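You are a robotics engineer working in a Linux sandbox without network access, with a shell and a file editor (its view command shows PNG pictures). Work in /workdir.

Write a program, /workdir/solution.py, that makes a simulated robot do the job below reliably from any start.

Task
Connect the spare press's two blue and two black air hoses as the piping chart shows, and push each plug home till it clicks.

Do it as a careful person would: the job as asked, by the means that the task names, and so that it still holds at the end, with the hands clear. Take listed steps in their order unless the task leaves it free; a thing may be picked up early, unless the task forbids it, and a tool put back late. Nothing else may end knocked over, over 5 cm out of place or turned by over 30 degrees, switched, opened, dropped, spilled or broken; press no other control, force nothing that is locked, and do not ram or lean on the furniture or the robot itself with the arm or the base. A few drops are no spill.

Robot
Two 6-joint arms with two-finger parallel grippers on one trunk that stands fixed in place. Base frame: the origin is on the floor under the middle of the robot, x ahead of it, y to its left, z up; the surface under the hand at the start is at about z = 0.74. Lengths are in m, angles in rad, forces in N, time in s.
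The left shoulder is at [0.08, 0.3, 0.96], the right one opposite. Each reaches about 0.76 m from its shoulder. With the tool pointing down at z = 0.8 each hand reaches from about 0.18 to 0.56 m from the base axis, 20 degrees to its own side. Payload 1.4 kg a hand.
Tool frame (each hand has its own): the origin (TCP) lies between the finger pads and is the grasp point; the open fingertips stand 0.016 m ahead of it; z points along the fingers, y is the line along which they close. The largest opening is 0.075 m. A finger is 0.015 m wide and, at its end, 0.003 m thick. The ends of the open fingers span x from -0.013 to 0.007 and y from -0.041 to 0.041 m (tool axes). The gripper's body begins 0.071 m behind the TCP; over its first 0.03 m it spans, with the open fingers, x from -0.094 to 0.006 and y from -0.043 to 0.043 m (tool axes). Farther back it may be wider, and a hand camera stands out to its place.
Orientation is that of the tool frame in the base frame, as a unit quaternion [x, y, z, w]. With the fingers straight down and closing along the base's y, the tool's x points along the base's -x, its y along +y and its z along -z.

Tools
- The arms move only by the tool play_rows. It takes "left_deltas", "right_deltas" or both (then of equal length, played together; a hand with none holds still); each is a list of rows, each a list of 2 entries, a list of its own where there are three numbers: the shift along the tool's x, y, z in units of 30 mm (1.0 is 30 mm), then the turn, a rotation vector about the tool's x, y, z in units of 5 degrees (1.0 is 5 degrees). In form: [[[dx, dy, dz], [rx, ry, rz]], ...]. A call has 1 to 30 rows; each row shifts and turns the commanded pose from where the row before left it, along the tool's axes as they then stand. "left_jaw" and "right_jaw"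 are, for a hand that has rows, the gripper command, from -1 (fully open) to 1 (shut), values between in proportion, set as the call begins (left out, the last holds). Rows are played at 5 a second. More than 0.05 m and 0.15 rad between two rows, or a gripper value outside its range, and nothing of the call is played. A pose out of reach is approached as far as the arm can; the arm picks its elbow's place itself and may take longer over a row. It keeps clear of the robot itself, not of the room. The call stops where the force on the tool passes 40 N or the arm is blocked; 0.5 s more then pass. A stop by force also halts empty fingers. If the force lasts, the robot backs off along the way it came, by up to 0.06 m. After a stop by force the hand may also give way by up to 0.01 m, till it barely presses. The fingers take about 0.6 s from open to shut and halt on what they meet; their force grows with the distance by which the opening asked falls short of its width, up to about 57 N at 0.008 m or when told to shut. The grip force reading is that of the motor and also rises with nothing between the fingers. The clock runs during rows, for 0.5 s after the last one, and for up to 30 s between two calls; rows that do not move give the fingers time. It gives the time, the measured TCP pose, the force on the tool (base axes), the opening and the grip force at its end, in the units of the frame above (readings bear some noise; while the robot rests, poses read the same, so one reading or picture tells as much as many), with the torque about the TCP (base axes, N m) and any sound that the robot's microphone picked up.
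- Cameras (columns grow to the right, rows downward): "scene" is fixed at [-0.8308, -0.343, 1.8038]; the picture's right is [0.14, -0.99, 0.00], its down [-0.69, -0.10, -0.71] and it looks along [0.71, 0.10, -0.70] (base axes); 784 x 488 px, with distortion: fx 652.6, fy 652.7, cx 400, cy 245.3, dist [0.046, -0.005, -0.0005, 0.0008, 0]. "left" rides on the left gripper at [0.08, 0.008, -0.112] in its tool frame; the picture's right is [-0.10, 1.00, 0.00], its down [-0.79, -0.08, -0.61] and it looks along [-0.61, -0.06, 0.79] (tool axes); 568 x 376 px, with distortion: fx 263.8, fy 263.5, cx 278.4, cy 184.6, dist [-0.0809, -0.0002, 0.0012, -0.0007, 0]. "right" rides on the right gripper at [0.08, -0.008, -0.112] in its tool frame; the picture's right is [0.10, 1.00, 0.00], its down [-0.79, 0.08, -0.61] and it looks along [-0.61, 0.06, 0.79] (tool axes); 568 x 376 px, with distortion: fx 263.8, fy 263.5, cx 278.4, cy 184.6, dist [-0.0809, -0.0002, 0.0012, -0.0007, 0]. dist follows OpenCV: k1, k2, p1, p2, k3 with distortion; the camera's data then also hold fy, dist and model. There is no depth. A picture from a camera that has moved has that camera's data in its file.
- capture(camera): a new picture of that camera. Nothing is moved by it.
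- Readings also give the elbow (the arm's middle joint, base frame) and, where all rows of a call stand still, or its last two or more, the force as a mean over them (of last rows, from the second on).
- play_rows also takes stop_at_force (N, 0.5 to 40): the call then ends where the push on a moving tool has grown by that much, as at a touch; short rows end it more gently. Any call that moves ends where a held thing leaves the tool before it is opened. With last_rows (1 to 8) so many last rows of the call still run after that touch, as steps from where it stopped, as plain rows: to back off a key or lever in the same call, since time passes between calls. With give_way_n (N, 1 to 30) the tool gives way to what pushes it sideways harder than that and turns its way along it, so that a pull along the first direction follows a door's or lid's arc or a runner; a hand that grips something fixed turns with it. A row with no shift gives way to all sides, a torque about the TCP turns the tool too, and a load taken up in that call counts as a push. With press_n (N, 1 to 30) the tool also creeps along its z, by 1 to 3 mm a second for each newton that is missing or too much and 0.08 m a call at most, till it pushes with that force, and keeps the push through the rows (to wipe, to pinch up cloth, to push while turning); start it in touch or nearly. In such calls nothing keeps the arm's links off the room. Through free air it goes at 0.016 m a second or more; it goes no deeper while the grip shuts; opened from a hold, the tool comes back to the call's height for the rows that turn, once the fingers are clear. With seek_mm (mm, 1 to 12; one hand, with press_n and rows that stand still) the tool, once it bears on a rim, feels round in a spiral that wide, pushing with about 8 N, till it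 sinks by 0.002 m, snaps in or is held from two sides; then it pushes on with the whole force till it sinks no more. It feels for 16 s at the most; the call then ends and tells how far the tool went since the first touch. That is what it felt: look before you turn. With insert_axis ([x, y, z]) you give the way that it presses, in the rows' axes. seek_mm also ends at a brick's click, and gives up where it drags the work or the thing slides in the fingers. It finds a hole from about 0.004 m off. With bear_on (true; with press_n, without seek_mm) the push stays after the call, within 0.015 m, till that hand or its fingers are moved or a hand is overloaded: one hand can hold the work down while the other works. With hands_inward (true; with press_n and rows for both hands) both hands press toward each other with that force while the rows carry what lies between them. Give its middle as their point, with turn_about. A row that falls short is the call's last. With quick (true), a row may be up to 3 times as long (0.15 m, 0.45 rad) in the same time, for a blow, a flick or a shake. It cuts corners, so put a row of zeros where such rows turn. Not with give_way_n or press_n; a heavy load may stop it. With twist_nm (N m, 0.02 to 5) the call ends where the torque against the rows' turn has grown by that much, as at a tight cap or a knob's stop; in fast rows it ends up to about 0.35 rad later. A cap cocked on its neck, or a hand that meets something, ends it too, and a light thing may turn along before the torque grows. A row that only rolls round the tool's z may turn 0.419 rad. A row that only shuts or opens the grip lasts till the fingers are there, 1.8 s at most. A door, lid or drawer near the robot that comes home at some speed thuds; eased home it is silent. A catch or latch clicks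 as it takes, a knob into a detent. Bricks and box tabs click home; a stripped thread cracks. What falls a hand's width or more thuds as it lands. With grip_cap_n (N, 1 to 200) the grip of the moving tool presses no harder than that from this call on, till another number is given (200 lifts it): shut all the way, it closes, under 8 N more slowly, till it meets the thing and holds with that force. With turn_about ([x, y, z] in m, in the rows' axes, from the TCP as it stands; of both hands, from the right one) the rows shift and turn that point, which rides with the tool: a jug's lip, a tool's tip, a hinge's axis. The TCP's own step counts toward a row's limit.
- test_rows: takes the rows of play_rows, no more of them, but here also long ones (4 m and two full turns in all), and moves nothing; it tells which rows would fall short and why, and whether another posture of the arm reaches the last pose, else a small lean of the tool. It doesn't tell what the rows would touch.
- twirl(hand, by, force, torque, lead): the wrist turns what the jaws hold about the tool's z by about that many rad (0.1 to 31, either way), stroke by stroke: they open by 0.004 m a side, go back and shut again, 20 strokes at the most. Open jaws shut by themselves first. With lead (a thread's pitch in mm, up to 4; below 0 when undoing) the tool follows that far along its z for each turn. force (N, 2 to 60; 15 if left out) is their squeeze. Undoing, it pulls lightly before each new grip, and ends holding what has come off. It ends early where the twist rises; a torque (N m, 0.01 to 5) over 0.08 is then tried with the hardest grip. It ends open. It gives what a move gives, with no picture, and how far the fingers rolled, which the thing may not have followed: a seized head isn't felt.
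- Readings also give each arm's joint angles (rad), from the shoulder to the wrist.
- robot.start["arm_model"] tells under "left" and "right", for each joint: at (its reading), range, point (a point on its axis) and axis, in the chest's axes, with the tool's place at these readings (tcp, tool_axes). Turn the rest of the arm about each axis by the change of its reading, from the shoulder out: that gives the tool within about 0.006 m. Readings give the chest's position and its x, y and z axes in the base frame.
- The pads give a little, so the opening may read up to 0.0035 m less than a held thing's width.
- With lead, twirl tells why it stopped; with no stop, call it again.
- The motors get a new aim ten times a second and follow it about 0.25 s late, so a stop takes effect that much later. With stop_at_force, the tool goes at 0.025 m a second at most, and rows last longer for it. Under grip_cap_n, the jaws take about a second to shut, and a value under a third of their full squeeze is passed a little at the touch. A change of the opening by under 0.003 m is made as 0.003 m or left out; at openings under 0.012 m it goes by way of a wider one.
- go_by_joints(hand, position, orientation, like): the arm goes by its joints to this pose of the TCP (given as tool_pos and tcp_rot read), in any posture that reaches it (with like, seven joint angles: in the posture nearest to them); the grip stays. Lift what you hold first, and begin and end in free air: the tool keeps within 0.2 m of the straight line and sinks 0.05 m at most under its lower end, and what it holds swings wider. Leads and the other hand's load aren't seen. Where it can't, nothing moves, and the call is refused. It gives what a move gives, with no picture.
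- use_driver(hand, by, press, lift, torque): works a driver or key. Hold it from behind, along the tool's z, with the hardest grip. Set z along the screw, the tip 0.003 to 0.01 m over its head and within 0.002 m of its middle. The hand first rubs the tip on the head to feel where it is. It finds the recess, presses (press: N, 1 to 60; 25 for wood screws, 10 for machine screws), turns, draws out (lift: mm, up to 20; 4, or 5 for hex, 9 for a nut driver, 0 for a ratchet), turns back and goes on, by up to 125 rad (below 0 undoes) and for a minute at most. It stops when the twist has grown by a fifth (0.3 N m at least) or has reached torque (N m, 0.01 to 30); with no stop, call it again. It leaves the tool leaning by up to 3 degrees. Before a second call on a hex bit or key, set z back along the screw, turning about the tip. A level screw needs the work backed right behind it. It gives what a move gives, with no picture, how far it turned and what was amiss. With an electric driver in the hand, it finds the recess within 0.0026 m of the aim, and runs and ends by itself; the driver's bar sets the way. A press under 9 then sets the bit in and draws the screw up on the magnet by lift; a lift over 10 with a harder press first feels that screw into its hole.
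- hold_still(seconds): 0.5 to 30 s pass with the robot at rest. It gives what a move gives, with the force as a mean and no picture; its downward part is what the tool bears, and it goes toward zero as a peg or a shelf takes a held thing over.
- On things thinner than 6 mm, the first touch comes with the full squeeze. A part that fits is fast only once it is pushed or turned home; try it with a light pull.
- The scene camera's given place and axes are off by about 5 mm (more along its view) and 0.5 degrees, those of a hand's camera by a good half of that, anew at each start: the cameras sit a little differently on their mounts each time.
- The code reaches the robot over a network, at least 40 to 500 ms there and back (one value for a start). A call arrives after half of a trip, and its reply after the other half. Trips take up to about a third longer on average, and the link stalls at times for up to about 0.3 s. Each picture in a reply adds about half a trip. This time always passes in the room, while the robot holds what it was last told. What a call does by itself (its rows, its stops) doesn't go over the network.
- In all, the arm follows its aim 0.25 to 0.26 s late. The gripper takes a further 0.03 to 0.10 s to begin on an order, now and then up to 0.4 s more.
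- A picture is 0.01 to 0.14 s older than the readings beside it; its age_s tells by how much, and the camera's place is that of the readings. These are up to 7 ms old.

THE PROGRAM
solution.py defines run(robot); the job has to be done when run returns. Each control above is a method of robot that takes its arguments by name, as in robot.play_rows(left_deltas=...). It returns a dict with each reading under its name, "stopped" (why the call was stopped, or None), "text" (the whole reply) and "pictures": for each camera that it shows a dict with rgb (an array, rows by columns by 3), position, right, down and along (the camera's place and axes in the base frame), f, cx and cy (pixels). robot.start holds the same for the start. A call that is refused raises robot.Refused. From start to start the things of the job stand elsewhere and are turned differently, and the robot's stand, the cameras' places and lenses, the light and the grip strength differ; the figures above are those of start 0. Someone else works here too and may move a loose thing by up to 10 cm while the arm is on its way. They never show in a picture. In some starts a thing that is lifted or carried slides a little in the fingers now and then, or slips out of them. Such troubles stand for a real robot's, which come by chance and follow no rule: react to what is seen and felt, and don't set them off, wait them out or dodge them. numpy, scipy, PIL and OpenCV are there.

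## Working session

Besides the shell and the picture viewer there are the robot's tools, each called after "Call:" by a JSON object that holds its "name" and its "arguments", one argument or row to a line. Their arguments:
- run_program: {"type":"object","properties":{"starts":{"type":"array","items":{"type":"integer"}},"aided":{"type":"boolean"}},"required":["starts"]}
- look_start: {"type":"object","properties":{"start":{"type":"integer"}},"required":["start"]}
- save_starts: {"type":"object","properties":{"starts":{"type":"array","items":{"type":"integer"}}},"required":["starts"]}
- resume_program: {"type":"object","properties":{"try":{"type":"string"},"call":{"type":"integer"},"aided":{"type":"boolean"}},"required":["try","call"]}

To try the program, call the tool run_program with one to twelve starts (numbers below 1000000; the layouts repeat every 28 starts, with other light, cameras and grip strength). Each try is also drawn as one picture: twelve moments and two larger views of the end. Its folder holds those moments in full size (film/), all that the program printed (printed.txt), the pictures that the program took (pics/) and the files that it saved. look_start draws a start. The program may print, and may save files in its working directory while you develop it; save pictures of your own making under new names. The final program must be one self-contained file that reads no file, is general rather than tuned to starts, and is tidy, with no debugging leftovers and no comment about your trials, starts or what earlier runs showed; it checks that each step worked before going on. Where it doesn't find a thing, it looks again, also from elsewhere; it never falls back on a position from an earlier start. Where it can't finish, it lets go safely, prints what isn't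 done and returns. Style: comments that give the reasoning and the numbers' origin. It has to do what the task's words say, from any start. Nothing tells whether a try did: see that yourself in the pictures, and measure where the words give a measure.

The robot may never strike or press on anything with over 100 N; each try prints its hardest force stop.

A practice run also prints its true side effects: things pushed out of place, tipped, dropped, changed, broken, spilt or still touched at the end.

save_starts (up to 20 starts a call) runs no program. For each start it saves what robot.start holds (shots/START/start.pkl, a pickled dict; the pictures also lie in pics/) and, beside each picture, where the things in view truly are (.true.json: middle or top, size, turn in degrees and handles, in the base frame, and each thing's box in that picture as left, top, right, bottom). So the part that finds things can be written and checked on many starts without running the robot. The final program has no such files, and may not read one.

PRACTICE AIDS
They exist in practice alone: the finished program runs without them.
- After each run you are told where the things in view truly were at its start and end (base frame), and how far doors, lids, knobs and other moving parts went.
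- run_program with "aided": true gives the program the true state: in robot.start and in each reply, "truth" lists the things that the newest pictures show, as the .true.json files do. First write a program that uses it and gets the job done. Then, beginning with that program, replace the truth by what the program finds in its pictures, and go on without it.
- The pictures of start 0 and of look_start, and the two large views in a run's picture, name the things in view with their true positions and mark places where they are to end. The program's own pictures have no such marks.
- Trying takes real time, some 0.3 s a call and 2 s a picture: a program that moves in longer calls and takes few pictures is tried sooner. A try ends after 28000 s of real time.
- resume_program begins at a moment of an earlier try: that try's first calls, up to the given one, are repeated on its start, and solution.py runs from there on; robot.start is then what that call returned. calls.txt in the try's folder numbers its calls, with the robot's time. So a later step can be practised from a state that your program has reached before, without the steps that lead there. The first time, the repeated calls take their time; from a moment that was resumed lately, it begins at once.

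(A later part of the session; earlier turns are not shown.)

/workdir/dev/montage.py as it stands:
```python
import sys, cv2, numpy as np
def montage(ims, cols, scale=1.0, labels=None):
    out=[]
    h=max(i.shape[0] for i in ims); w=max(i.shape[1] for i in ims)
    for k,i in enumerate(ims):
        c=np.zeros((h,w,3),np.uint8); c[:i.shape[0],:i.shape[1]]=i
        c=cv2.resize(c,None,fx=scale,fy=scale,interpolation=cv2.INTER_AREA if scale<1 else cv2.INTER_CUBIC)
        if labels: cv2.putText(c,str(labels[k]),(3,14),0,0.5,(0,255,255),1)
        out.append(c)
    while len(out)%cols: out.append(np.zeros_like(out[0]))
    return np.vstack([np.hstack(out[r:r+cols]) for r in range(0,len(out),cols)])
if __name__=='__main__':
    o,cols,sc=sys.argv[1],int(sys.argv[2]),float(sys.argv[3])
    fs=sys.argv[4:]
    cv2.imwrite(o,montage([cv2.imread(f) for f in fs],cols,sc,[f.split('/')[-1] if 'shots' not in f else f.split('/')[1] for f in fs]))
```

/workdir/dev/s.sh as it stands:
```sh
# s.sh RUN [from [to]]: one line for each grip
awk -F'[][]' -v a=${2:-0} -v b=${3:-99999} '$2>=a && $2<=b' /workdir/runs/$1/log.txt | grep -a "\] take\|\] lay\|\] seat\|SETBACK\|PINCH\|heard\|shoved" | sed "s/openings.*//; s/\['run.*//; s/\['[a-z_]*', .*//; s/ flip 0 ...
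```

```bash
cd /workdir; cat src/50_bench.py
```

```text
# ---------------------------------------------------------------- what stands where

SHOULDERS = np.array([[(0.06 - x, y - half, 0), (0.06 + x, y + half, top)] for y in (-0.3, 0.3)
                      for x, half, top in ((0.046, 0.048, 1.1), (0.03, 0.1, 0.885))])  # as test_rows has them
POSTS = np.array([[(-0.06, -0.06, 0), (0.06, 0.06, 2.0)], *SHOULDERS])  # these can't be passed overhead
# The chart stands somewhere within these, in the press's frame. It leans back at 54 degrees.
CHART_BOXES = np.array([[(-0.27, 0.07 + 0.72 * rise, 0), (0.27, 0.45, rise)] for rise in np.arange(0.015, 0.28, 0.025)])
CELL, CORNER, CELLS = 2.5 * MM, np.array([-0.6, -1.1]), (640, 880)
GRID = np.dstack([*np.moveaxis(CORNER + CELL * np.moveaxis(np.indices(CELLS), 0, -1), -1, 0), np.full(CELLS, LYING_Z)])
TRAVEL_Z = 0.85  # the fingertips then pass over seated plugs and all of the press but its knob


def cells_of(X):
    i = np.clip((X[..., :2] - CORNER) / CELL + 0.5, 0, np.array(CELLS) - 1).astype(int)
    return i[..., 0], i[..., 1]


def behind_platform(plug, camera):
    """Whether the platform hides part of a plug at that frame from the camera, or nearly so."""
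    return hidden_by(PLATFORM[None], apply(plug, patch((-16, 8), (-8, 8))), camera[:3, 3], 8 * MM).any()


def lowest_tip(pose, opening):
    """How high the lowest corner of the fingertips is."""
    return apply(pose, [(x, s * opening / 2, FINGERTIP) for x in (-0.007, FINGER_BACK) for s in (-1, 1)])[:, 2].min()


def hand_points(hand, poses, opening):
    """Points on the underside of the hand and its camera at these frames."""
    z = np.r_[16:-45:-6, -53, -62] * MM
    thick, far = (np.interp(-z, -FINGER[:, 0], FINGER[:, i]) for i in (1, 2))
    far = np.minimum(far, -0.0185 + 0.95 * z)  # the slanting edge as it collides is straight
    points = [np.c_[FINGER_BACK + (far - FINGER_BACK) * k, s * (opening / 2 + thick * (1 - 0.7 * k)), z]
              for s in (-1, 1) for k in (0, 0.5, 1)]
    points.append([(x, y, -0.071) for x in np.linspace(-0.094, 0.006, 5) for y in (-0.05, -0.025, 0, 0.025, 0.05)])
    ball = unit([(x, y, z) for x in (-1, 0, 1) for y in (-1, 0, 1) for z in (0, 1) if x or y or z])
    points += [(0.084, 0, -0.117) + 0.022 * ball, [(0.03, 0, -0.11), (0.05, 0, -0.11)]]
    R, p = poses[..., :3, :3], poses[..., :3, 3]
    # A wrist motor sticks out on the side away from the shoulder.
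    wrist = p - R @ WRIST_TO_TCP
    motor = wrist + 0.11 * level(heading_of(wrist - arm_base(hand))) - 0.04 * UP
    return np.concatenate([np.vstack(points) @ np.swapaxes(R, -1, -2) + p[..., None, :], motor[..., None, :]], -2)


def gaps_to(boxes, X):
    x, y, z = np.moveaxis(X.astype(np.float32), -1, 0)
    for low, high in np.float32(boxes):
        across, along = np.maximum(low[0] - x, x - high[0]), np.maximum(low[1] - y, y - high[1])
        yield np.hypot(across.clip(0), along.clip(0)) + np.maximum(across, along).clip(max=0), z - high[2]


def body_room(hand, q, opening):
    """How far the hand is from the robot's own body, which the robot judges by its readings."""
    points = hand_points(hand, tool_frame(hand, q), opening)
    motor = np.linalg.norm(points - arm_base(hand), axis=-1) - 0.069  # the shoulder's
    return np.min([motor, *(np.maximum(*gap) for gap in gaps_to([PLATFORM, *POSTS], points))], axis=(0, -1))


class Bench:
    """Keeps the press's place and both arms' joint offsets up to date from the pictures (a Kalman filter),
    and knows how high things stand everywhere."""

    PRESS, ARM = slice(18, 21), {'left': slice(0, 9), 'right': slice(9, 18)}

    def __init__(self, robot):
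        self.arms = {hand: Arm(robot, hand) for hand in SIDE}
        self.place = None  # x, y and yaw of the press
        unsure = np.r_[np.array([0.6, 0.9, 0.8, 3, 2, 3]) * DEG, np.array([3, 4, 2]) * MM]
        self.spread = np.diag(np.r_[unsure, unsure, 0.05, 0.05, 0.2] ** 2)
        self.plugged = set()
        self.chart = None  # the press's frame when it was found: the chart stands behind that
        self.loose, self.failed = [], []  # the plugs on the table, and the grips that have failed
        self.ground = {name: np.zeros(CELLS, np.float32) for name in ('seen', 'table', *COLOURS)}  # as last seen

    @property
    def press(self):
        return frame(spin(2, self.place[2]), (*self.place[:2], TABLE))

    def expect(self, arm):
        """The camera's frame relative to the press, and how that changes with the unknowns."""
        def view(change):
            x, y, yaw = self.place + change[self.PRESS]
            camera = arm.pose_with(arm.error + change[self.ARM[arm.hand]]) @ arm.mount
            return inverse(frame(spin(2, yaw), (x, y, TABLE))) @ camera
        expected = view(np.zeros(21))
        return expected, np.array([untwist(inverse(expected) @ view(1e-5 * e)) for e in np.eye(21)]).T / 1e-5

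    def learn(self, miss, H, noise):
        gain = self.spread @ H.T @ np.linalg.inv(H @ self.spread @ H.T + noise)
        change = gain @ miss
        self.spread -= gain @ H @ self.spread
        self.place = self.place + change[self.PRESS]
        for arm in self.arms.values():
            arm.error = arm.error + change[self.ARM[arm.hand]]

    def doubt_press(self, distance):
        self.spread[self.PRESS, self.PRESS] += np.diag([distance, distance, distance / 0.15]) ** 2

    def press_slid(self, port, distance):
        """Pushed at a port, the press turns about a point beyond its middle, as pictures of it show."""
        self.place = self.place + distance * np.r_[0.5 * self.press[:2, 1], np.sign(PORT_U[port]) / 0.4]
        self.doubt_press(0.003 + 0.3 * distance)

    def doubt_arm(self, arm):
        """The offsets change a little with the posture."""
        own = self.ARM[arm.hand]
        self.spread[own, own] += np.diag(np.array([0.02, 0.06, 0.06, 0.15, 0.15, 0.1, 0, 0, 0]) * DEG) ** 2

    def observe(self, arm, shot, search=False):
        """Finds the press in the picture and learns from it. Returns the camera's frame relative to it, or None."""
        unmodelled, fit = spread_of(0.3 * DEG, 1.2 * MM), None
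        if self.place is not None:
            expected, H = self.expect(arm)
            spread = H @ self.spread @ H.T + unmodelled
            fit = fit_press(shot, [expected], expected, 4 * spread, self.plugged)
            in_view = shot.shows(shot.project(PRESS_EDGES.point, expected)).mean()
            search |= in_view > 0.6 and not behind_platform(self.press, shot.pose) and np.linalg.norm(expected[:3, 3]) < 0.45
            if fit is None and in_view > 0.2:
                near = np.random.default_rng(0).multivariate_normal(np.zeros(6), 2 * spread + spread_of(DEG, 4 * MM), 1500)
                fit = fit_press(shot, climb(shot, expected @ twist(near), 30), expected, 25 * spread, self.plugged)
        if fit is None and search:
            starts = search_press(shot)
            fit = fit_press(shot, starts, starts[0], spread_of(5 * DEG, 0.03), self.plugged, 60) if len(starts) else None
            if fit is not None:
                press = shot.pose @ inverse(fit[0])
                if press[2, 2] < np.cos(12 * DEG) or abs(press[2, 3] - TABLE) > 0.05:
                    return None
                self.place = np.r_[press[:2, 3], heading_of(press[:3, 0])]
                self.chart = self.press if self.chart is None else self.chart
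                self.doubt_press(0.03)
        if fit is None:
            return None
        seen, noise = fit[0], np.linalg.inv(fit[1] + np.linalg.inv(spread_of(5 * DEG, 0.03))) + unmodelled
        expected, H = self.expect(arm)
        miss = untwist(inverse(expected) @ seen)
        if miss @ np.linalg.solve(H @ self.spread @ H.T + noise, miss) > 40:
            self.doubt_press(0.01)  # too far off for chance: it has been moved
        self.learn(miss, H, noise)
        shot.pose = arm.pose @ arm.mount
        return seen

    def touched_table(self, arm, surely):
        """Learns from fingertips that rest on the table; unless that is sure, they may rest on a hose."""
        def height(change):
            return lowest_tip(arm.pose_with(arm.error + change[self.ARM[arm.hand]]), arm.opening)
        now = height(np.zeros(21))
        H = np.array([[(height(1e-5 * e) - now) / 1e-5 for e in np.eye(21)]])
        self.doubt_arm(arm)
        if now - TABLE < (9 if surely else 2) * MM + 2 * np.sqrt(H @ self.spread @ H.T):
            self.learn(np.array([TABLE - now]), H, np.eye(1) * (0.5 * MM) ** 2)

    def look(self, arm, search=False):
        shot = arm.look()
        shot.view = self.observe(arm, shot, search)
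        if self.place is not None and arm.held is None:
            self.note_table(shot)
        return shot

    def in_sight(self, shot, X, pose=None):
        """Which points the picture shows, near enough and not behind the press or the platform."""
        pose = shot.pose if pose is None else pose
        eye, back = pose[:3, 3], inverse(self.press)
        seen = shot.shows(shot.project(X, pose)) & (np.linalg.norm(X - eye, axis=1) < min(0.52, 2.4 * (eye[2] - TABLE)))
        seen[seen] = ~hidden_by(PLATFORM[None], X[seen], eye, 4 * MM)
        seen[seen] = ~hidden_by(PRESS_BOXES[1:], apply(back, X[seen]), apply(back, eye), MM)
        return seen

    def note_table(self, shot):
        """Enters what lies on the table in this picture, in place of what was known there."""
        low, high = (cells_of(shot.pose[:3, 3] + d) for d in (-0.42, 0.42))
        window = np.s_[low[0]:high[0], low[1]:high[1]]
        places = GRID[window]
        seen = self.in_sight(shot, places.reshape(-1, 3)).reshape(places.shape[:2])
        uv, ground = shot.project(places[seen]), {}
        for name in ('table', 'metal', *COLOURS):
            ground[name] = np.zeros(seen.shape, np.float32)
            ground[name][seen] = sample(shot.maps[name], uv)
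        for name, known in self.ground.items():
            known[window][seen] = ground[name][seen] if name in ground else 1
        old = [plug for plug in self.loose if not self.in_sight(shot, apply(plug.pose, patch((-32, 0, 30), (-14, 14)))).all()
               and self.ground['table'][cells_of(apply(plug.pose, patch(range(-15, 11, 5), (-5, 0, 5))))].mean() < 0.85]
        # The platform's dark edge may look like a plug's collar.
        new = [plug for plug in spot_plugs(shot, places, ground)
               if not self.is_seated(shot, plug) and not behind_platform(plug.pose, shot.pose)]
        for plug in new:
            same = [other for other in old if other.colour == plug.colour and np.linalg.norm(other.place - plug.place) < 0.03]
            if same:
                old.remove(min(same, key=lambda other: np.linalg.norm(other.place - plug.place)))
        known, self.loose = old + sorted(new, key=lambda plug: plug.score), []
        for colour in COLOURS:  # where there seem to be too many, the newest and clearest are believed
            self.loose += [plug for plug in reversed(known) if plug.colour == colour][:self.unplugged(colour)]

    def unplugged(self, colour):
        return sum(COLOUR_OF[port] == colour for port in PORT_U if port not in self.plugged)

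    def trace(self, plug):
        """Follows the plug's hose over the map, as the best of many smooth paths along its colour.

        Returns the path, and the side of the plug to which the hose bends: 1 for its left, -1 for its right.
        """
        likely = blur(np.maximum(self.ground[plug.colour], 0.25 * (1 - self.ground['table'])), 0.8).clip(0, 0.5)
        paths, start = apply(plug.pose, [[(-TIP, 0, 0)]]), heading_of(-plug.pose[:3, 0])
        headings, scores, turns = np.array([start]), np.zeros(1), np.arange(-28, 29, 7) * DEG
        for along in np.arange(0, HOSE_LENGTH, 0.008) / HOSE_LENGTH:
            parent, turn = np.repeat(np.arange(len(paths)), len(turns)), np.tile(turns, len(paths))
            headings = headings[parent] + turn
            ends = paths[parent, -1] + 0.008 * level(headings)
            stiffness = 0.3 if 0.35 < along < 0.65 else 3  # it bends mostly in the middle
            scores = scores[parent] + sample(likely, ((ends[:, :2] - CORNER) / CELL)[:, ::-1]) - stiffness * turn ** 2
            order = np.argsort(-scores)
            _, first = np.unique(np.c_[(*cells_of(ends), np.rint(headings / 0.25))][order], axis=0, return_index=True)
            keep = order[np.sort(first)[:600]]
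            paths, headings, scores = np.concatenate([paths[parent[keep]], ends[keep, None]], 1), headings[keep], scores[keep]
        best = np.argmax(scores + 2 * np.any([np.linalg.norm(paths[:, -1] - other.place, axis=1) < 0.03 for other in self.loose
                                              if other.colour == plug.colour and other is not plug], axis=0))
        return paths[best], 1 if headings[best] < start else -1

    def stretches(self, colour, path):
        """Places at which a hose can be pinched. The path begins at the plug that is to be moved by that."""
        for i in range(5, 33, 3):
            pose = frame(spin(2, heading_of(path[i - 2] - path[i + 2])), path[i])
            beside = apply(pose, patch(range(-24, 5, 4), (-17, -14, -11, -8, 8, 11, 14, 17)))
            if self.ground[colour][cells_of(path[i - 2:i + 3])].mean() > 0.2:
                yield Stretch(colour, pose, 0.008 * i, 4 * (1 - self.ground['table'][cells_of(beside)].mean()))

    def forget_hose(self, plug):
        """Takes this plug's hose off the map, as it is about to be moved."""
        path, _ = self.trace(plug)
        gone = [other for other in self.loose if other is plug
                or other.colour == plug.colour and np.linalg.norm(other.place - path[-1]) < 0.03]
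        self.loose = [other for other in self.loose if other not in gone]
        hose = np.zeros(CELLS, np.uint8)
        for X in (path, *(apply(other.pose, patch((-20, 20), (0,))) for other in gone)):
            cv2.polylines(hose, [np.c_[cells_of(X)][:, ::-1].astype(np.int32)], False, 1, 7)
        self.ground['table'][hose > 0], self.ground[plug.colour][hose > 0] = 1, 0

    def failures(self, grip):
        """A cost for trying again where a grip has failed, most of all in the same way."""
        return sum(1.5 + ((old.hand, old.flip) == (grip.hand, grip.flip)) + (old.pitch == grip.pitch) for old in self.failed
                   if np.linalg.norm(old.plug.place - grip.plug.place) < 0.015)

    def is_seated(self, shot, plug):
        """Whether what was taken for a plug on the table is one in a port, in the same line of sight."""
        eye = shot.pose[:3, 3]
        return any(np.linalg.norm(np.cross(apply(self.press, mouth(port) - [0, 0.01, 0]) - eye, unit(plug.place - eye))) < 0.012
                   for port in self.plugged)

    def gaps(self, X, port=None):
        """For each box that the hands must keep off: how far the points lie beside it, and how far above its top.

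        The fitting of the port that is being worked on is left out.
        """
        yield from gaps_to([PLATFORM], X)
        if self.place is not None:
            fittings = [[mouth(other) - [RING, 0.04 * (other in self.plugged), PORT_Z], mouth(other) + [RING, 0.013, RING]]
                        for other in PORT_U if other != port]
            yield from gaps_to([*PRESS_BOXES, *fittings], apply(inverse(self.press), X))
            yield from gaps_to(CHART_BOXES, apply(inverse(self.chart), X))

    def too_low(self, hand, poses, opening, margin):
        """By how much the hand at these frames has to rise to keep the margin; below 0 where it is clear."""
        return np.max([np.where(beside < margin, margin - above, -1).max(-1)
                       for beside, above in self.gaps(hand_points(hand, poses, opening))], axis=0)

    def room(self, X, port=None):
        """How far points are from the nearest fixture."""
        return np.min([np.maximum(*gap) for gap in self.gaps(X, port)], axis=0)

    def clearance(self, hand, poses, opening, port=None):
        """How far the hand at these frames is from the nearest fixture; -1 where the arm can't reach."""
        kept, q = np.full(poses.shape[:-2], -1.0), self.arms[hand].angles(poses)
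        reached = joint_room(q) > 0.05
        kept[reached] = np.minimum(self.room(hand_points(hand, poses[reached], opening), port).min(-1),
                                   body_room(hand, q[reached], opening))
        return kept

    def route(self, arm, start, goal, opening, height, lane=None):
        """Frames round the shoulder from above the start to above the goal, at that height at least.

        With lane, they keep that far in front of the press's middle while they pass it, and go round
        the platform rather than over it, where a carried hose would stay lying.
        """
        ends = np.array([polar(arm.hand, start), polar(arm.hand, goal)])
        way = np.linspace(*ends, int(np.abs((ends[1] - ends[0]) / [0.06, 0.02, 1, 0.12, 0.12, 0.12]).max()) + 3)
        if lane is not None:
            detours = np.arange(-0.3, 0.1, 0.005)
            tried = way[1:-1, None] + detours[:, None] * [0, 1, 0, 0, 0, 0]
            tried[..., 2] = np.maximum(tried[..., 2], height)
            poses = from_polar(arm.hand, tried)
            u, v, _ = np.moveaxis(apply(inverse(self.press), poses[..., :3, 3]), -1, 0)
            cost = (np.abs(detours) + 3 * (v + lane - 2 * (np.abs(u) - 0.24).clip(0)).clip(0) + 30 * (0.215 - tried[..., 1]).clip(0)
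                    + 10 * self.too_low(arm.hand, poses, opening, 0.018).clip(0))
            way[1:-1, 1] += detours[cost.argmin(1)]
        floor = way[:, 2] + self.too_low(arm.hand, from_polar(arm.hand, way), opening, 0.02 if lane is None else 0.01)
        way[:, 2] = np.maximum(way[:, 2], ndimage.maximum_filter1d(np.maximum(floor, height), 7))
        for _ in range(25):  # up there the arm reaches less far, and the wrist bends down less
            q = arm.angles(from_polar(arm.hand, way))
            way[:, 1] += 0.004 * (body_room(arm.hand, q, opening) < 0.004) - 0.01 * ~(q[:, 2] > JOINT_LOW[2] - 0.05)
            way[:, 4] += 2 * DEG * (q[:, 3] > JOINT_HIGH[3] - 0.06)
        return from_polar(arm.hand, way)

    def travel(self, arm, goal, opening=None, height=TRAVEL_Z, lane=None, step=0.04):
        """Takes the hand up, round its shoulder and down to the frame."""
        poses = self.route(arm, arm.pose, goal, max(arm.opening, opening or 0), height, lane)
        if poses[0, 2, 3] > arm.pose[2, 3] + 0.005:
            # It rises straight at first, since the fingers may stand between things.
            clear = shifted(arm.pose, min(poses[0, 2, 3] - arm.pose[2, 3], 0.11) * UP)
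            rise = np.array([between(arm.pose, clear, 0.25), between(arm.pose, clear, 0.6), between(clear, poses[0], 0.5)])
            arm.follow([*rise[~np.isnan(arm.angles(rise)).any(1)], poses[0]])
        arm.follow(poses[1:], step, opening)
        if poses[-1, 2, 3] > goal[2, 3] + 0.005:
            arm.settle(poses[-1], 0.004, tries=1)
            arm.follow([between(poses[-1], goal, 0.5), goal], 0.015)
        self.doubt_arm(arm)

    def park(self, arm):
        """Puts an arm out of the other's way, if it isn't."""
        if arm.pose[1, 3] * SIDE[arm.hand] < 0.26 or arm.pose[2, 3] < 0.93:
            self.travel(arm, from_polar(arm.hand, np.array([SIDE[arm.hand] * 15 * DEG, 0.23, 0.99, 0, 0, 0])))

    def use(self, hand):
        self.park(self.arms['left' if hand == 'right' else 'right'])
        return self.arms[hand]
```

```bash
cd /workdir; cat dev/maps.py; cat dev/lays.py; sh dev/s.sh 050_start44 | uniq -f1 | head -30
```

```text
# maps.py RUN:n,n,... ...: ground maps as they stood after those calls
exec(open('dev/lib.py').read())
ims=[];names=[]
for arg in sys.argv[1:]:
  run,ns=arg.split(':');L=log(run);b=Bench(FakeRobot(0))
  idx=[max(i for i,e in enumerate(L) if e['n']<=n) for n in eval('['+ns+']')]
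  for i,e in enumerate(L[:max(idx)+1]):
    if e['place'] is None or e.get('held') is not None: continue
    b.place=e['place'];b.plugged=e['plugged']
    if any(0<=k-i<16 for k in idx): b.note_table(shot_of(e))
    if i in idx:
        im=draw_ground(b,crop=False)
        for p in b.loose:
            path,bend=b.trace(p);c=(255,0,255) if bend>0 else (0,255,255)
            for x in np.c_[cells_of(path[24::3])]: cv2.circle(im,(int(x[1]),int(x[0])),1,c,-1)
            x=cells_of(apply(p.pose,(.035,0,0)));cv2.circle(im,(int(x[1]),int(x[0])),2,c,-1)
        u,v=np.meshgrid(np.arange(-.66,.66,.0025),np.arange(.24,-.42,-.0025))
        ims.append(im[cells_of(apply(b.press,np.dstack([u,v,0*u])))]);names.append('%s [%d]'%(run,e['n']))
cv2.imwrite('/tmp/a.png',montage(ims,2,1.1,names))
import sys,re,os
exec(open('dev/lib.py').read())
# for each high lay: planned spot, bend assumed, and where both plugs truly came to lie
for run in sys.argv[1:]:
    L=log(run);txt=open(f'runs/{run}/log.txt',errors='ignore').read()
    for m in re.finditer(r'bend (-?1)\n\[(\d+)\] take (\w+) (\S+) \w+ flip (\d).*\n(?:.*\n){1,4}?\[(\d+)\] lay \((\S+),(\S+),(\S+)\) \(True,\)\n(?:.*\n)*?\[(\d+)\] scan',txt):
        bend,n0,colour,src,flip,n1,u,v,h,n2=m.groups();spot=np.array([int(u),int(v)])*1e-3
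        seen={}
        for e in L:
            if int(n1)<e['n']<=int(n2)+8 and e['held'] is None:
                P=inverse(frame(spin(2,e['place'][2]),(*e['place'][:2],TABLE)))
                for t in e['truth'] or []:
                    if t['name'].startswith(colour):
                        c=apply(P,t['centre']);seen[(t['name'][-4:],*np.round(c[:2]*50))]=(t['name'][-4:],c)
        pl=sorted([c for k,c in seen.values() if k=='plug' and not(abs(c[1]+.07)<.012 and abs(c[2]-.046)<.004)],key=lambda c:np.linalg.norm(c[:2]-spot))
        if not pl: continue
        F=frame(spin(2,int(h)*DEG+np.pi/2),(*spot,0));rel=[apply(inverse(F),c) for c in pl[:2]]
        print(run[4:],n0,colour,src,'f'+flip,'->',(int(u),int(v),int(h)),'bend',bend,'| rel',*[(r*1e3).round().astype(int) for r in rel],'FLIP' if len(rel)>1 and np.sign(rel[1][1])!=int(bend) and np.linalg.norm(rel[1][:2])<.42 else '')

[71] shoved RIGHT A 0.03 F 22.4988
[98] shoved LEFT A 0.03 F 17.4292
[123] shoved RIGHT A 0.0085 F 20.3554
[131] take blue (213,-119,144) right flip 1 p-10 c0.05 | lay (-322,-78,0) 
[222] take blue (-321,-93,18) right p12 c0.15 | seat LEFT A | snap
[297] take blue (-392,-210,69) right p12 c0.51 | seat 1 | snap
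[385] take blue (309,-299,169) right p18 roll -10 c0.50 | lay (359,40,-29) 
[460] take blue (355,31,-34) right p12 c0.07 | seat RIGHT A | snap
[533] take blue (338,-148,-49) right p12 c0.01 | seat 2 | snap
[643] take black (-433,-68,4) right p24 roll 10 c0.48 | !! the fingers hold no plug, or more than one 
[704] take black (-359,-194,43) right p12 c0.47 | lay (320,-40,0) 
[757] take black (305,-38,-3) right p0 c0.11 | seat RIGHT B | snap
[819] !! no plug can be taken 
[876] take black (84,-92,36) right p0 roll 10 c0.50 | !! the arm fell short 
[900] take black (83,-91,34) right p0 roll 10 c0.50 | !! the arm fell short 
[924] take black (85,-91,34) right p0 roll 10 c0.48 | !! the arm fell short 
[948] take black (83,-91,34) right p0 roll 10 c0.50 | !! the arm fell short 
[972] take black (83,-91,34) right p0 roll 10 c0.48 | !! the arm fell short 
[998] take black (84,-90,34) right p0 roll 10 c0.50 | !! the arm fell short 
[1022] take black (83,-91,36) right p0 roll 10 c0.50 | !! the arm fell short 
[1046] take black (84,-91,36) right p0 roll 10 c0.50 | !! the arm fell short 
[1095] take black (82,-91,36) right p0 roll 10 c0.50 | !! there is no room for the hand 
[1122] !! no plug can be taken 
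[1139] take black (83,-90,36) right p0 roll 10 c0.50 | !! there is no room for the hand 
[1192] !! no plug can be taken 
[1209] take black (83,-89,36) right p0 roll 10 c0.50 | !! there is no room for the hand 
[1239] !! no plug can be taken 
[1256] take black (83,-90,34) right p0 roll 10 c0.49 | !! there is no room for the hand 
[1283] !! no plug can be taken 
```

```bash
cd /workdir; cat dev/hook.py; cat dev/lib.py; python3 dev/lays.py $(ls runs | grep -E '^0(4[5-9]|50)') 2>&1 | tail -70
```

```text
# ================= development only
import pickle as _pk, traceback as _tb, time as _time, sys as _sys
np.set_printoptions(precision=4,suppress=True,linewidth=200)
LOG=[];NOW={'n':0,'truth':None};_OUT=open('log.txt','w')
def say(*a): print('[%d]'%NOW['n'],*[np.round(x,4) if isinstance(x,(float,np.floating)) else x for x in a],file=_OUT,flush=True)
class Tap:
    def __init__(s,r): s._r=r;s.start=r.start;s.Refused=r.Refused
    def __getattr__(s,k):
        f=getattr(s._r,k)
        def g(**a):
            r=f(**a);NOW['n']+=1
            if k=='capture': NOW['truth']=r.get('truth');NOW['pic']=r['pictures'][a['camera']]
            else:
                x=[l for l in r['text'].split('\n') if not l.startswith(('left_','right_','chest','time','stops so')) and 'allow a turn' not in l and 'was blocked' not in l]
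                if x: say('   >',[l[:150] for l in x])
            return r
        return g
_look=Arm.look
def _logged(arm):
    sh=_look(arm);b=NOW['bench']
    LOG.append(dict(n=NOW['n'],hand=arm.hand,pic={k:v for k,v in NOW['pic'].items() if k!='rgb'},png=cv2.imencode('.png',NOW['pic']['rgb'])[1],pose=sh.pose,view=None,opening=sh.opening,mount=arm.mount,q=arm.q,error=arm.error,place=b.place,truth=NOW['truth'],tool=arm.pose,plugged=set(b.plugged),held=arm.held))
    return sh
Arm.look=_logged
def _wrap(cls,name,before=None,after=None):
    f=getattr(cls,name)
    def g(s,*a,**k):
        if before: before(s,*a,**k)
        r=f(s,*a,**k)
        if after: after(s,r,*a,**k)
        return r
    setattr(cls,name,g)
def _b(s,r,*a,**k): NOW['bench']=s
_wrap(Bench,'__init__',after=_b)
def _b(s,r,*a,**k): LOG[-1].update(pose=r.pose,view=r.view,place=s.place)
_wrap(Bench,'look',after=_b)
def _dir(t):
    y=(t['yaw']-90)*DEG;s=np.sin(t['tilt']*DEG);d=np.array([np.cos(y)*s,np.sin(y)*s,-np.cos(t['tilt']*DEG)]);return d*np.sign(d@NOW['bench'].press[:3,1])
def uvh(T): b=NOW['bench'];u,v,z=apply(inverse(b.press),T[:3,3])*1e3;return '(%d,%d,%d)'%(u,v,wrap(heading_of(T[:3,0])-b.place[2]-np.pi/2)/DEG)
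def loose(): return ' '.join(p.colour[2]+uvh(p.pose)+'%.1f'%p.crowding for p in NOW['bench'].loose)
def true_plug(c):
    T=[t for t in NOW['truth'] or [] if 'plug' in t['name']]
    return min(T,key=lambda t:np.linalg.norm(t['centre']-c)) if T else None
def true_press():
    T=[t for t in NOW['truth'] or [] if t['name']=='spare press']
    return frame(spin(2,T[0]['yaw']*DEG),[*T[0]['centre'][:2],.74]) if T else None
def _b(s,r,port,*a,**k):
    t=true_plug((s.arm.pose@s.arm.held)[:3,3]);P=true_press();x=''
    if t and P is not None: x=' true %s dir %s press %s'%(((apply(inverse(P),t['centre']+.02*_dir(t))-mouth(port))*1e3).round(1),(_dir(t)@P[:3,:3]/DEG)[::2].round(),(P[:2,3]*1e3).round())
    say('  tip',(r[0]*1e3).round(1),((inverse(r[1])@s.arm.pose@s.arm.held)[:3,0]/DEG)[::2].round(),'' if LOG[-1]['view'] is not None else 'NOVIEW',x)
_wrap(Handling,'depth',after=_b)
def _a(s,*a): g=s.grip;say('take',g.plug.colour,uvh(g.plug.pose),g.hand,'flip',g.flip,'pitch %d roll %d'%(round(g.pitch/DEG),round(g.roll/DEG)),'crowd %.2f'%g.plug.crowding)
_a0=_a
def _b(s,r,*a):
    a=s.arm;t=true_plug((a.pose@a.held)[:3,3])
    say(' held',(a.held[:3,3]*1e3).round(1),'tilt %.1f'%(np.arcsin((a.pose@a.held)[2,0])/DEG),'true',t and (t['tilt']-90,t['centre'][2]),'w',a.opening,'crowd %.2f'%s.grip.plug.crowding,'gt %.0f'%(s.grip.tilt/DEG))
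_wrap(Handling,'take',_a,_b)
_wrap(Handling,'pinch',lambda s:(_a0(s),say('  PINCH',s.grip.plug.back)),lambda s,r:say('  w',s.arm.opening))
_wrap(Handling,'lay',lambda s,spot,*a,**k:say('lay',uvh(spot),a))
_wrap(Handling,'drag',lambda s,spot:say('lay',uvh(spot),'DRAG'),lambda s,r,spot:say('  dragged to',uvh(s.arm.pose)))
_wrap(Handling,'draw_out',lambda s,spot,n:say('lay',uvh(spot),'PULL',n))
_wrap(Handling,'seat',lambda s,port:say('seat',port))
_wrap(Handling,'touch_down',after=lambda s,r,goal:(not r or abs(s.arm.pose[2,3]-goal[2,3])>.003) and say('  touch',r,((s.arm.pose[:3,3]-goal[:3,3])*1e3).round(1)))
def _a(s,*a): s._h=s.arm.held
def _b(s,r,*a):
    if s._h is not s.arm.held: say('  SLID',(untwist(inverse(s._h)@s.arm.held)/np.repeat([DEG,MM],3)).round(1))
_wrap(Handling,'check_hold',_a,_b)
def _b(s,r,line,point,force,*a,**k): NOW['F']=np.linalg.norm(force[:2]);NOW.setdefault('pushes',[]).append('%.0f:%.1f%s'%(NOW['F'],1e3*unit(force*[1,1,0])@(apply(s.pose,point)-apply(line,point)),('/%.0f'%(1e3*(apply(s.pose,point)-apply(line,point))[2]))+('B' if r else '')+'^%.1f'%force[2]))
_wrap(Arm,'push',after=_b)
_wrap(Arm,'relax',lambda s:NOW.get('pushes') and say('  pushes',*NOW.pop('pushes')))
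_wrap(Job,'scan',after=lambda s,r,*a,**k:say('scan',loose()))
MOVES=[]
_play=Arm.play
def _p(s,aims,*a,**k):
    q=s.q;fr=_sys._getframe(1);r=_play(s,aims,*a,**k)
    if len(aims): MOVES.append(dict(n=NOW['n'],hand=s.hand,q0=q,aims=np.array(aims),q1=s.q,r=r,by=fr.f_code.co_name,free=fr.f_locals.get('free'),held=s.held is not None,lag=s.lag.copy(),goals=fr.f_locals.get('goals')))
    return r
Arm.play=_p
def save(): _pk.dump(MOVES,open('moves.pkl','wb'));_pk.dump(LOG,open('log.pkl','wb'))
VERB=False
def _b(s,r,poses,*a,**k):
    if VERB: say('    follow',((s.pose[:3,3]-poses[-1][:3,3])*1e3).round(1),'dq',((s.q-s.joints(poses)[-1])*1e3).round(),'turn',((s.joints(poses)[-1]-s._q)*1e3).round(),'lag',(s.lag*1e3).round().ravel().astype(int))
def _a(s,*a,**k): s._q=s.q
_wrap(Arm,'follow',_a,_b)
def _b(s,r,port,d):
    b=s.bench;P=true_press();say('shoved',port,d,'F',NOW.get('F'),'moved',(untwist(inverse(b.chart)@b.press)/np.repeat([DEG,MM],3))[2:5].round(1),'err',None if P is None else ((b.press-P)[:2,3]*1e3).round(1),'room',[round(1e3*max(seat_room(b,h,p,SEAT_PITCHES[1]) for h in SIDE)) for p in PORT_U])
_wrap(Job,'shove',after=_b)
_wrap(Job,'room_wanted',after=lambda s,r:say('room wanted',r))
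_si=Setback.__init__
def _b(s,why): _si(s,why);say('SETBACK',why,[f.name for f in _tb.extract_stack()[-7:-1] if f.name!='g'],'openings',[a.opening for a in NOW['bench'].arms.values()])
Setback.__init__=_b
def _b(s,r,plugs,port,*a): say('choose',port,a,'of',len(plugs),'bend',s.bench.trace(r[0].plug)[1])
_wrap(Job,'choose',after=_b)
def _b(s,r,line,way): a=s.arm;t=apply(a.held,(TIP,0,0));say('  fed',((apply(a.pose,t)-apply(line,t))@s.bench.press[:3,:3]*1e3).round(1))
_wrap(Handling,'feed',after=_b)
def run(robot):
    robot=Tap(robot);j=Job(robot);t0=_time.process_time()
    try: j.work();j.finish()
    except Exception: _tb.print_exc(file=_sys.stdout,limit=-3)
    b=j.bench;print('cpu %d'%(_time.process_time()-t0),'moves',sum(j.moves.values()),'shift',(untwist(inverse(b.chart)@b.press)/np.repeat([DEG,MM],3))[2:5].round());save()
print=lambda *a,_p=print,**k: None if str(a[0]).startswith('Setback:') else _p(*a,**k)
# loads all parts of the program into one namespace for offline work
import glob,pickle,sys,json,time
sys.path.insert(0,'/workdir/dev')
for _f in sorted(glob.glob('/workdir/src/*.py')): exec(compile(open(_f).read(),_f,'exec'))
from montage import montage
np.set_printoptions(precision=4,suppress=True,linewidth=200)
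def start(s): return pickle.load(open(f'/workdir/shots/{s}/start.pkl','rb'))
def truth(s):
    out=[]
    for c in ('scene','left','right'):
        for t in json.load(open(f'/workdir/shots/{s}/pics/000_{c}.true.json'))['things']:
            if not any(t['name']==o['name'] and t['centre']==o['centre'] for o in out): out.append(t)
    return out
def find(tr,name): return [t for t in tr if t['name']==name]
def pressT(t): return frame(spin(2,t['yaw']*DEG),[t['centre'][0],t['centre'][1],.74])
def plugdir(t): y=(t['yaw']-90)*DEG;s=np.sin(t['tilt']*DEG);return np.array([np.cos(y)*s,np.sin(y)*s,-np.cos(t["tilt"]*DEG)])
def readT(r,h): return frame(Rotation.from_quat(r[h+'_tcp_rot']).as_matrix(),r[h+'_tool_pos'])
def camT(p): return frame(np.array([p['right'],p['down'],p['along']]).T,p['position'])
def dots(im,uv,s,col=(0,0,255),r=10):
    for u in (np.asarray(uv).reshape(-1,2)+.5)*s-.5:
        if np.isfinite(u).all() and np.abs(u).max()<1e4: cv2.circle(im,tuple((u*8).round().astype(int)),r,col,-1,cv2.LINE_AA,3)
    return im
def big(rgb,s,g=.8): return cv2.resize((255*(rgb[:,:,::-1]/255.)**g).astype(np.uint8),None,fx=s,fy=s,interpolation=cv2.INTER_CUBIC)
def log(run):
    L=pickle.load(open(glob.glob(f'/workdir/runs/{run}/log.pkl')[0],'rb'))
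    for e in L:
        for k in ('pose','mount'): e[k][:3,:3]=Rotation.from_matrix(e[k][:3,:3]).as_matrix()
    return L
def shot_of(e,pose=None):
    sh=Shot(dict(e['pic'],rgb=cv2.imdecode(e['png'],1)),e['pose'] if pose is None else pose,e['opening']);sh.mask_hand(e['mount']);sh.view=e['view'];sh.maps=materials(sh);return sh

def draw_ground(b,tr=None,sc=1,crop=True):
    g=b.ground;im=np.dstack([g['blue']*255+g['seen']*40,g['table']*110+g['seen']*40+g['blue']*120,g['black']*200+g['seen']*40]).clip(0,255).astype(np.uint8)
    def poly(X,c): cv2.polylines(im,[np.c_[cells_of(X)][:,::-1].astype(np.int32)],True,c,1)
    for lo,hi in PRESS_BOXES[:1]: poly(apply(b.press,[(lo[0],lo[1],0),(hi[0],lo[1],0),(hi[0],hi[1],0),(lo[0],hi[1],0)]),(255,255,255))
    lo,hi=PLATFORM;poly(np.array([(lo[0],lo[1],0),(hi[0],lo[1],0),(hi[0],hi[1],0),(lo[0],hi[1],0)]),(0,255,255))
    for p in b.loose: poly(apply(p.pose,patch((-20,),(-6,6)).tolist()+[(.025,0,0)]),(255,255,255))
    if not crop: return im
    return cv2.resize(im[::-1,::-1][50:-80,60:-60],None,fx=sc,fy=sc,interpolation=cv2.INTER_AREA)
class FakeRobot:
    def __init__(s,n): s.start=start(n)
Traceback (most recent call last):
  File "/workdir/dev/lays.py", line 5, in <module>
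    L=log(run);txt=open(f'runs/{run}/log.txt',errors='ignore').read()
  File "<string>", line 25, in log
IndexError: list index out of range
```

```bash
cd /workdir; ls runs | tail -32 | tr '\n' ' '; python3 dev/maps.py 050_start44:700,757 050_start40:0 2>&1 | tail -1; sh dev/s.sh 050_start40 | uniq -f1 | head -16; sh dev/s.sh 050_start25 | uniq -f1 | head -16;  sh dev/s.sh 050_start74 | uniq -f1 | head -24
```

```text
040_start2 041_start24 042_start24 043_start24 044_start4 045_start20 046_start18 046_start20 047_start11 047_start14 047_start18 047_start20 047_start24 047_start4 048_start12 048_start14 048_start18 048_start21 048_start24 048_start8 049_start14 049_start16 049_start17 049_start18 049_start49 049_start52 050_start22 050_start25 050_start40 050_start42 050_start44 050_start74 ValueError: max() iterable argument is empty

[68] shoved RIGHT A 0.03 F 20.7546
[90] shoved RIGHT A 0.0189 F 20.4203
[98] take blue (325,-379,-153) right p24 c0.23 | lay (-280,0,0) 
[151] take blue (-280,-9,16) right p12 c0.04 | seat LEFT A | snap
[205] take blue (-369,-217,84) right p12 c0.55 | seat 1 | snap
[269] take blue (324,-300,-175) right p12 c0.03 | seat RIGHT A | !! sits badly in the fingers  | lay (439,-280,-164) low
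[325] take blue (451,23,-38) right p18 c0.00 | seat RIGHT A | snap
[390] take blue (343,-160,-59) right p12 c0.06 | seat 2 | snap
[447] take black (-294,-128,53) right p12 c0.00 | lay (320,-80,-14) 
[502] take black (323,-97,-77) right p12 c0.00 | lay (399,-40,-30) 
[544] take black (291,-42,-14) right p12 c0.08 | seat RIGHT B | snap
[602] !! no plug can be taken 

[62] shoved RIGHT A 0.03 F 22.6226
[86] shoved LEFT A 0.0283 F 18.4151
[111] shoved RIGHT A 0.0086 F 21.6178
[119] take blue (241,-216,165) right flip 1 p-10 c0.52 | lay (-280,-39,-15) 
[175] take blue (-277,-48,0) right p12 c0.14 | seat LEFT A | snap
[257] take blue (-331,-110,36) right p12 c0.76 | seat 1 | snap
[366] take blue (304,-356,166) right p24 c0.05 | lay (360,78,-30) 
[437] take blue (356,76,-43) right p12 c0.03 | seat RIGHT A | snap
[520] take blue (295,-129,-51) right p12 c0.47 | seat 2 | snap
[590] take black (-342,5,-4) right p12 c0.58 | lay (320,-40,-15) 
[670] take black (303,-69,-77) right p12 c0.53 | lay (400,-40,-30) 
[710] take black (387,-44,-34) right p6 c0.00 | seat RIGHT B | snap
[777] !! no plug can be taken 

[31] take blue (267,-124,-142) right p18 c1.07 | lay (280,40,-90) PULL 0.19
[126] shoved RIGHT A 0.03 F 22.0886
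[132] take blue (282,-323,-168) right p12 c0.50 | lay (-319,39,0) 
[188] take blue (-312,23,22) right p12 c0.49 | seat LEFT A | snap
[270] take blue (-350,-99,33) right p12 c0.54 | seat 1 | snap
[334] take blue (410,-162,-110) right p12 c0.39 | lay (359,-39,-30) 
[392] take blue (366,-254,-138) right p12 c0.02 | lay (359,40,-29) 
[454] take blue (377,128,-52) right p12 c1.00 | lay (443,38,14)  | !! stopped in row 22 (right hand): the force on the tool passed its limit at 40 N (the readings are from after the stop); the commanded pose is now the measured one  | lay (399,80,-45) low
[528] take blue (403,111,-59) right p6 c0.19 | seat RIGHT A | !! does not go into port RIGHT A  | lay (399,39,-45) low
[615] take blue (346,78,-90) right p12 c0.21 | PINCH 0.06 | lay (479,-100,0) 
[655] take blue (469,-71,-16) right p12 c0.34 | seat RIGHT A | snap
[730] take blue (343,-254,179) right p6 c0.17 | seat 2 | snap
[802] take black (-393,-47,0) right p18 c0.64 | lay (321,-40,-14) 
[893] take black (291,-97,-134) right p12 c0.46 | lay (360,-39,-29) 
[948] take black (355,-46,-25) right p6 c0.39 | seat RIGHT B | snap
[998] take black (256,-242,-155) right p12 roll -10 c0.03 | PINCH 0.17 | lay (252,-154,-119) DRAG
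[1043] take black (197,-177,26) right p0 roll 10 c1.00 | PINCH 0.06 | lay (342,-175,-74) DRAG
[1087] take black (223,-65,22) right p24 c0.06 | lay (399,-240,-90) low
[1127] take black (339,-154,-48) right p0 c0.00 | seat 4 | !! does not go into port 4  | lay (359,-120,-59) low
[1227] take black (284,-114,-61) right p12 c0.05 | PINCH 0.06 | !! the hose is not where it was 
[1271] take black (267,-130,-35) right p6 c0.00 | PINCH 0.084 | !! the hose is not where it was 
[1316] take black (254,-152,-38) right p-10 c0.01 | PINCH 0.108 | !! the hose is not where it was 
[1362] take black (281,-115,-65) right p6 c0.12 | PINCH 0.06 | !! the hose is not where it was 
```

```bash
cd /workdir; python3 dev/maps.py 050_start44:700,757,815 050_start40:502,544,600 2>&1 | tail -1
```

```text
(no output)
```

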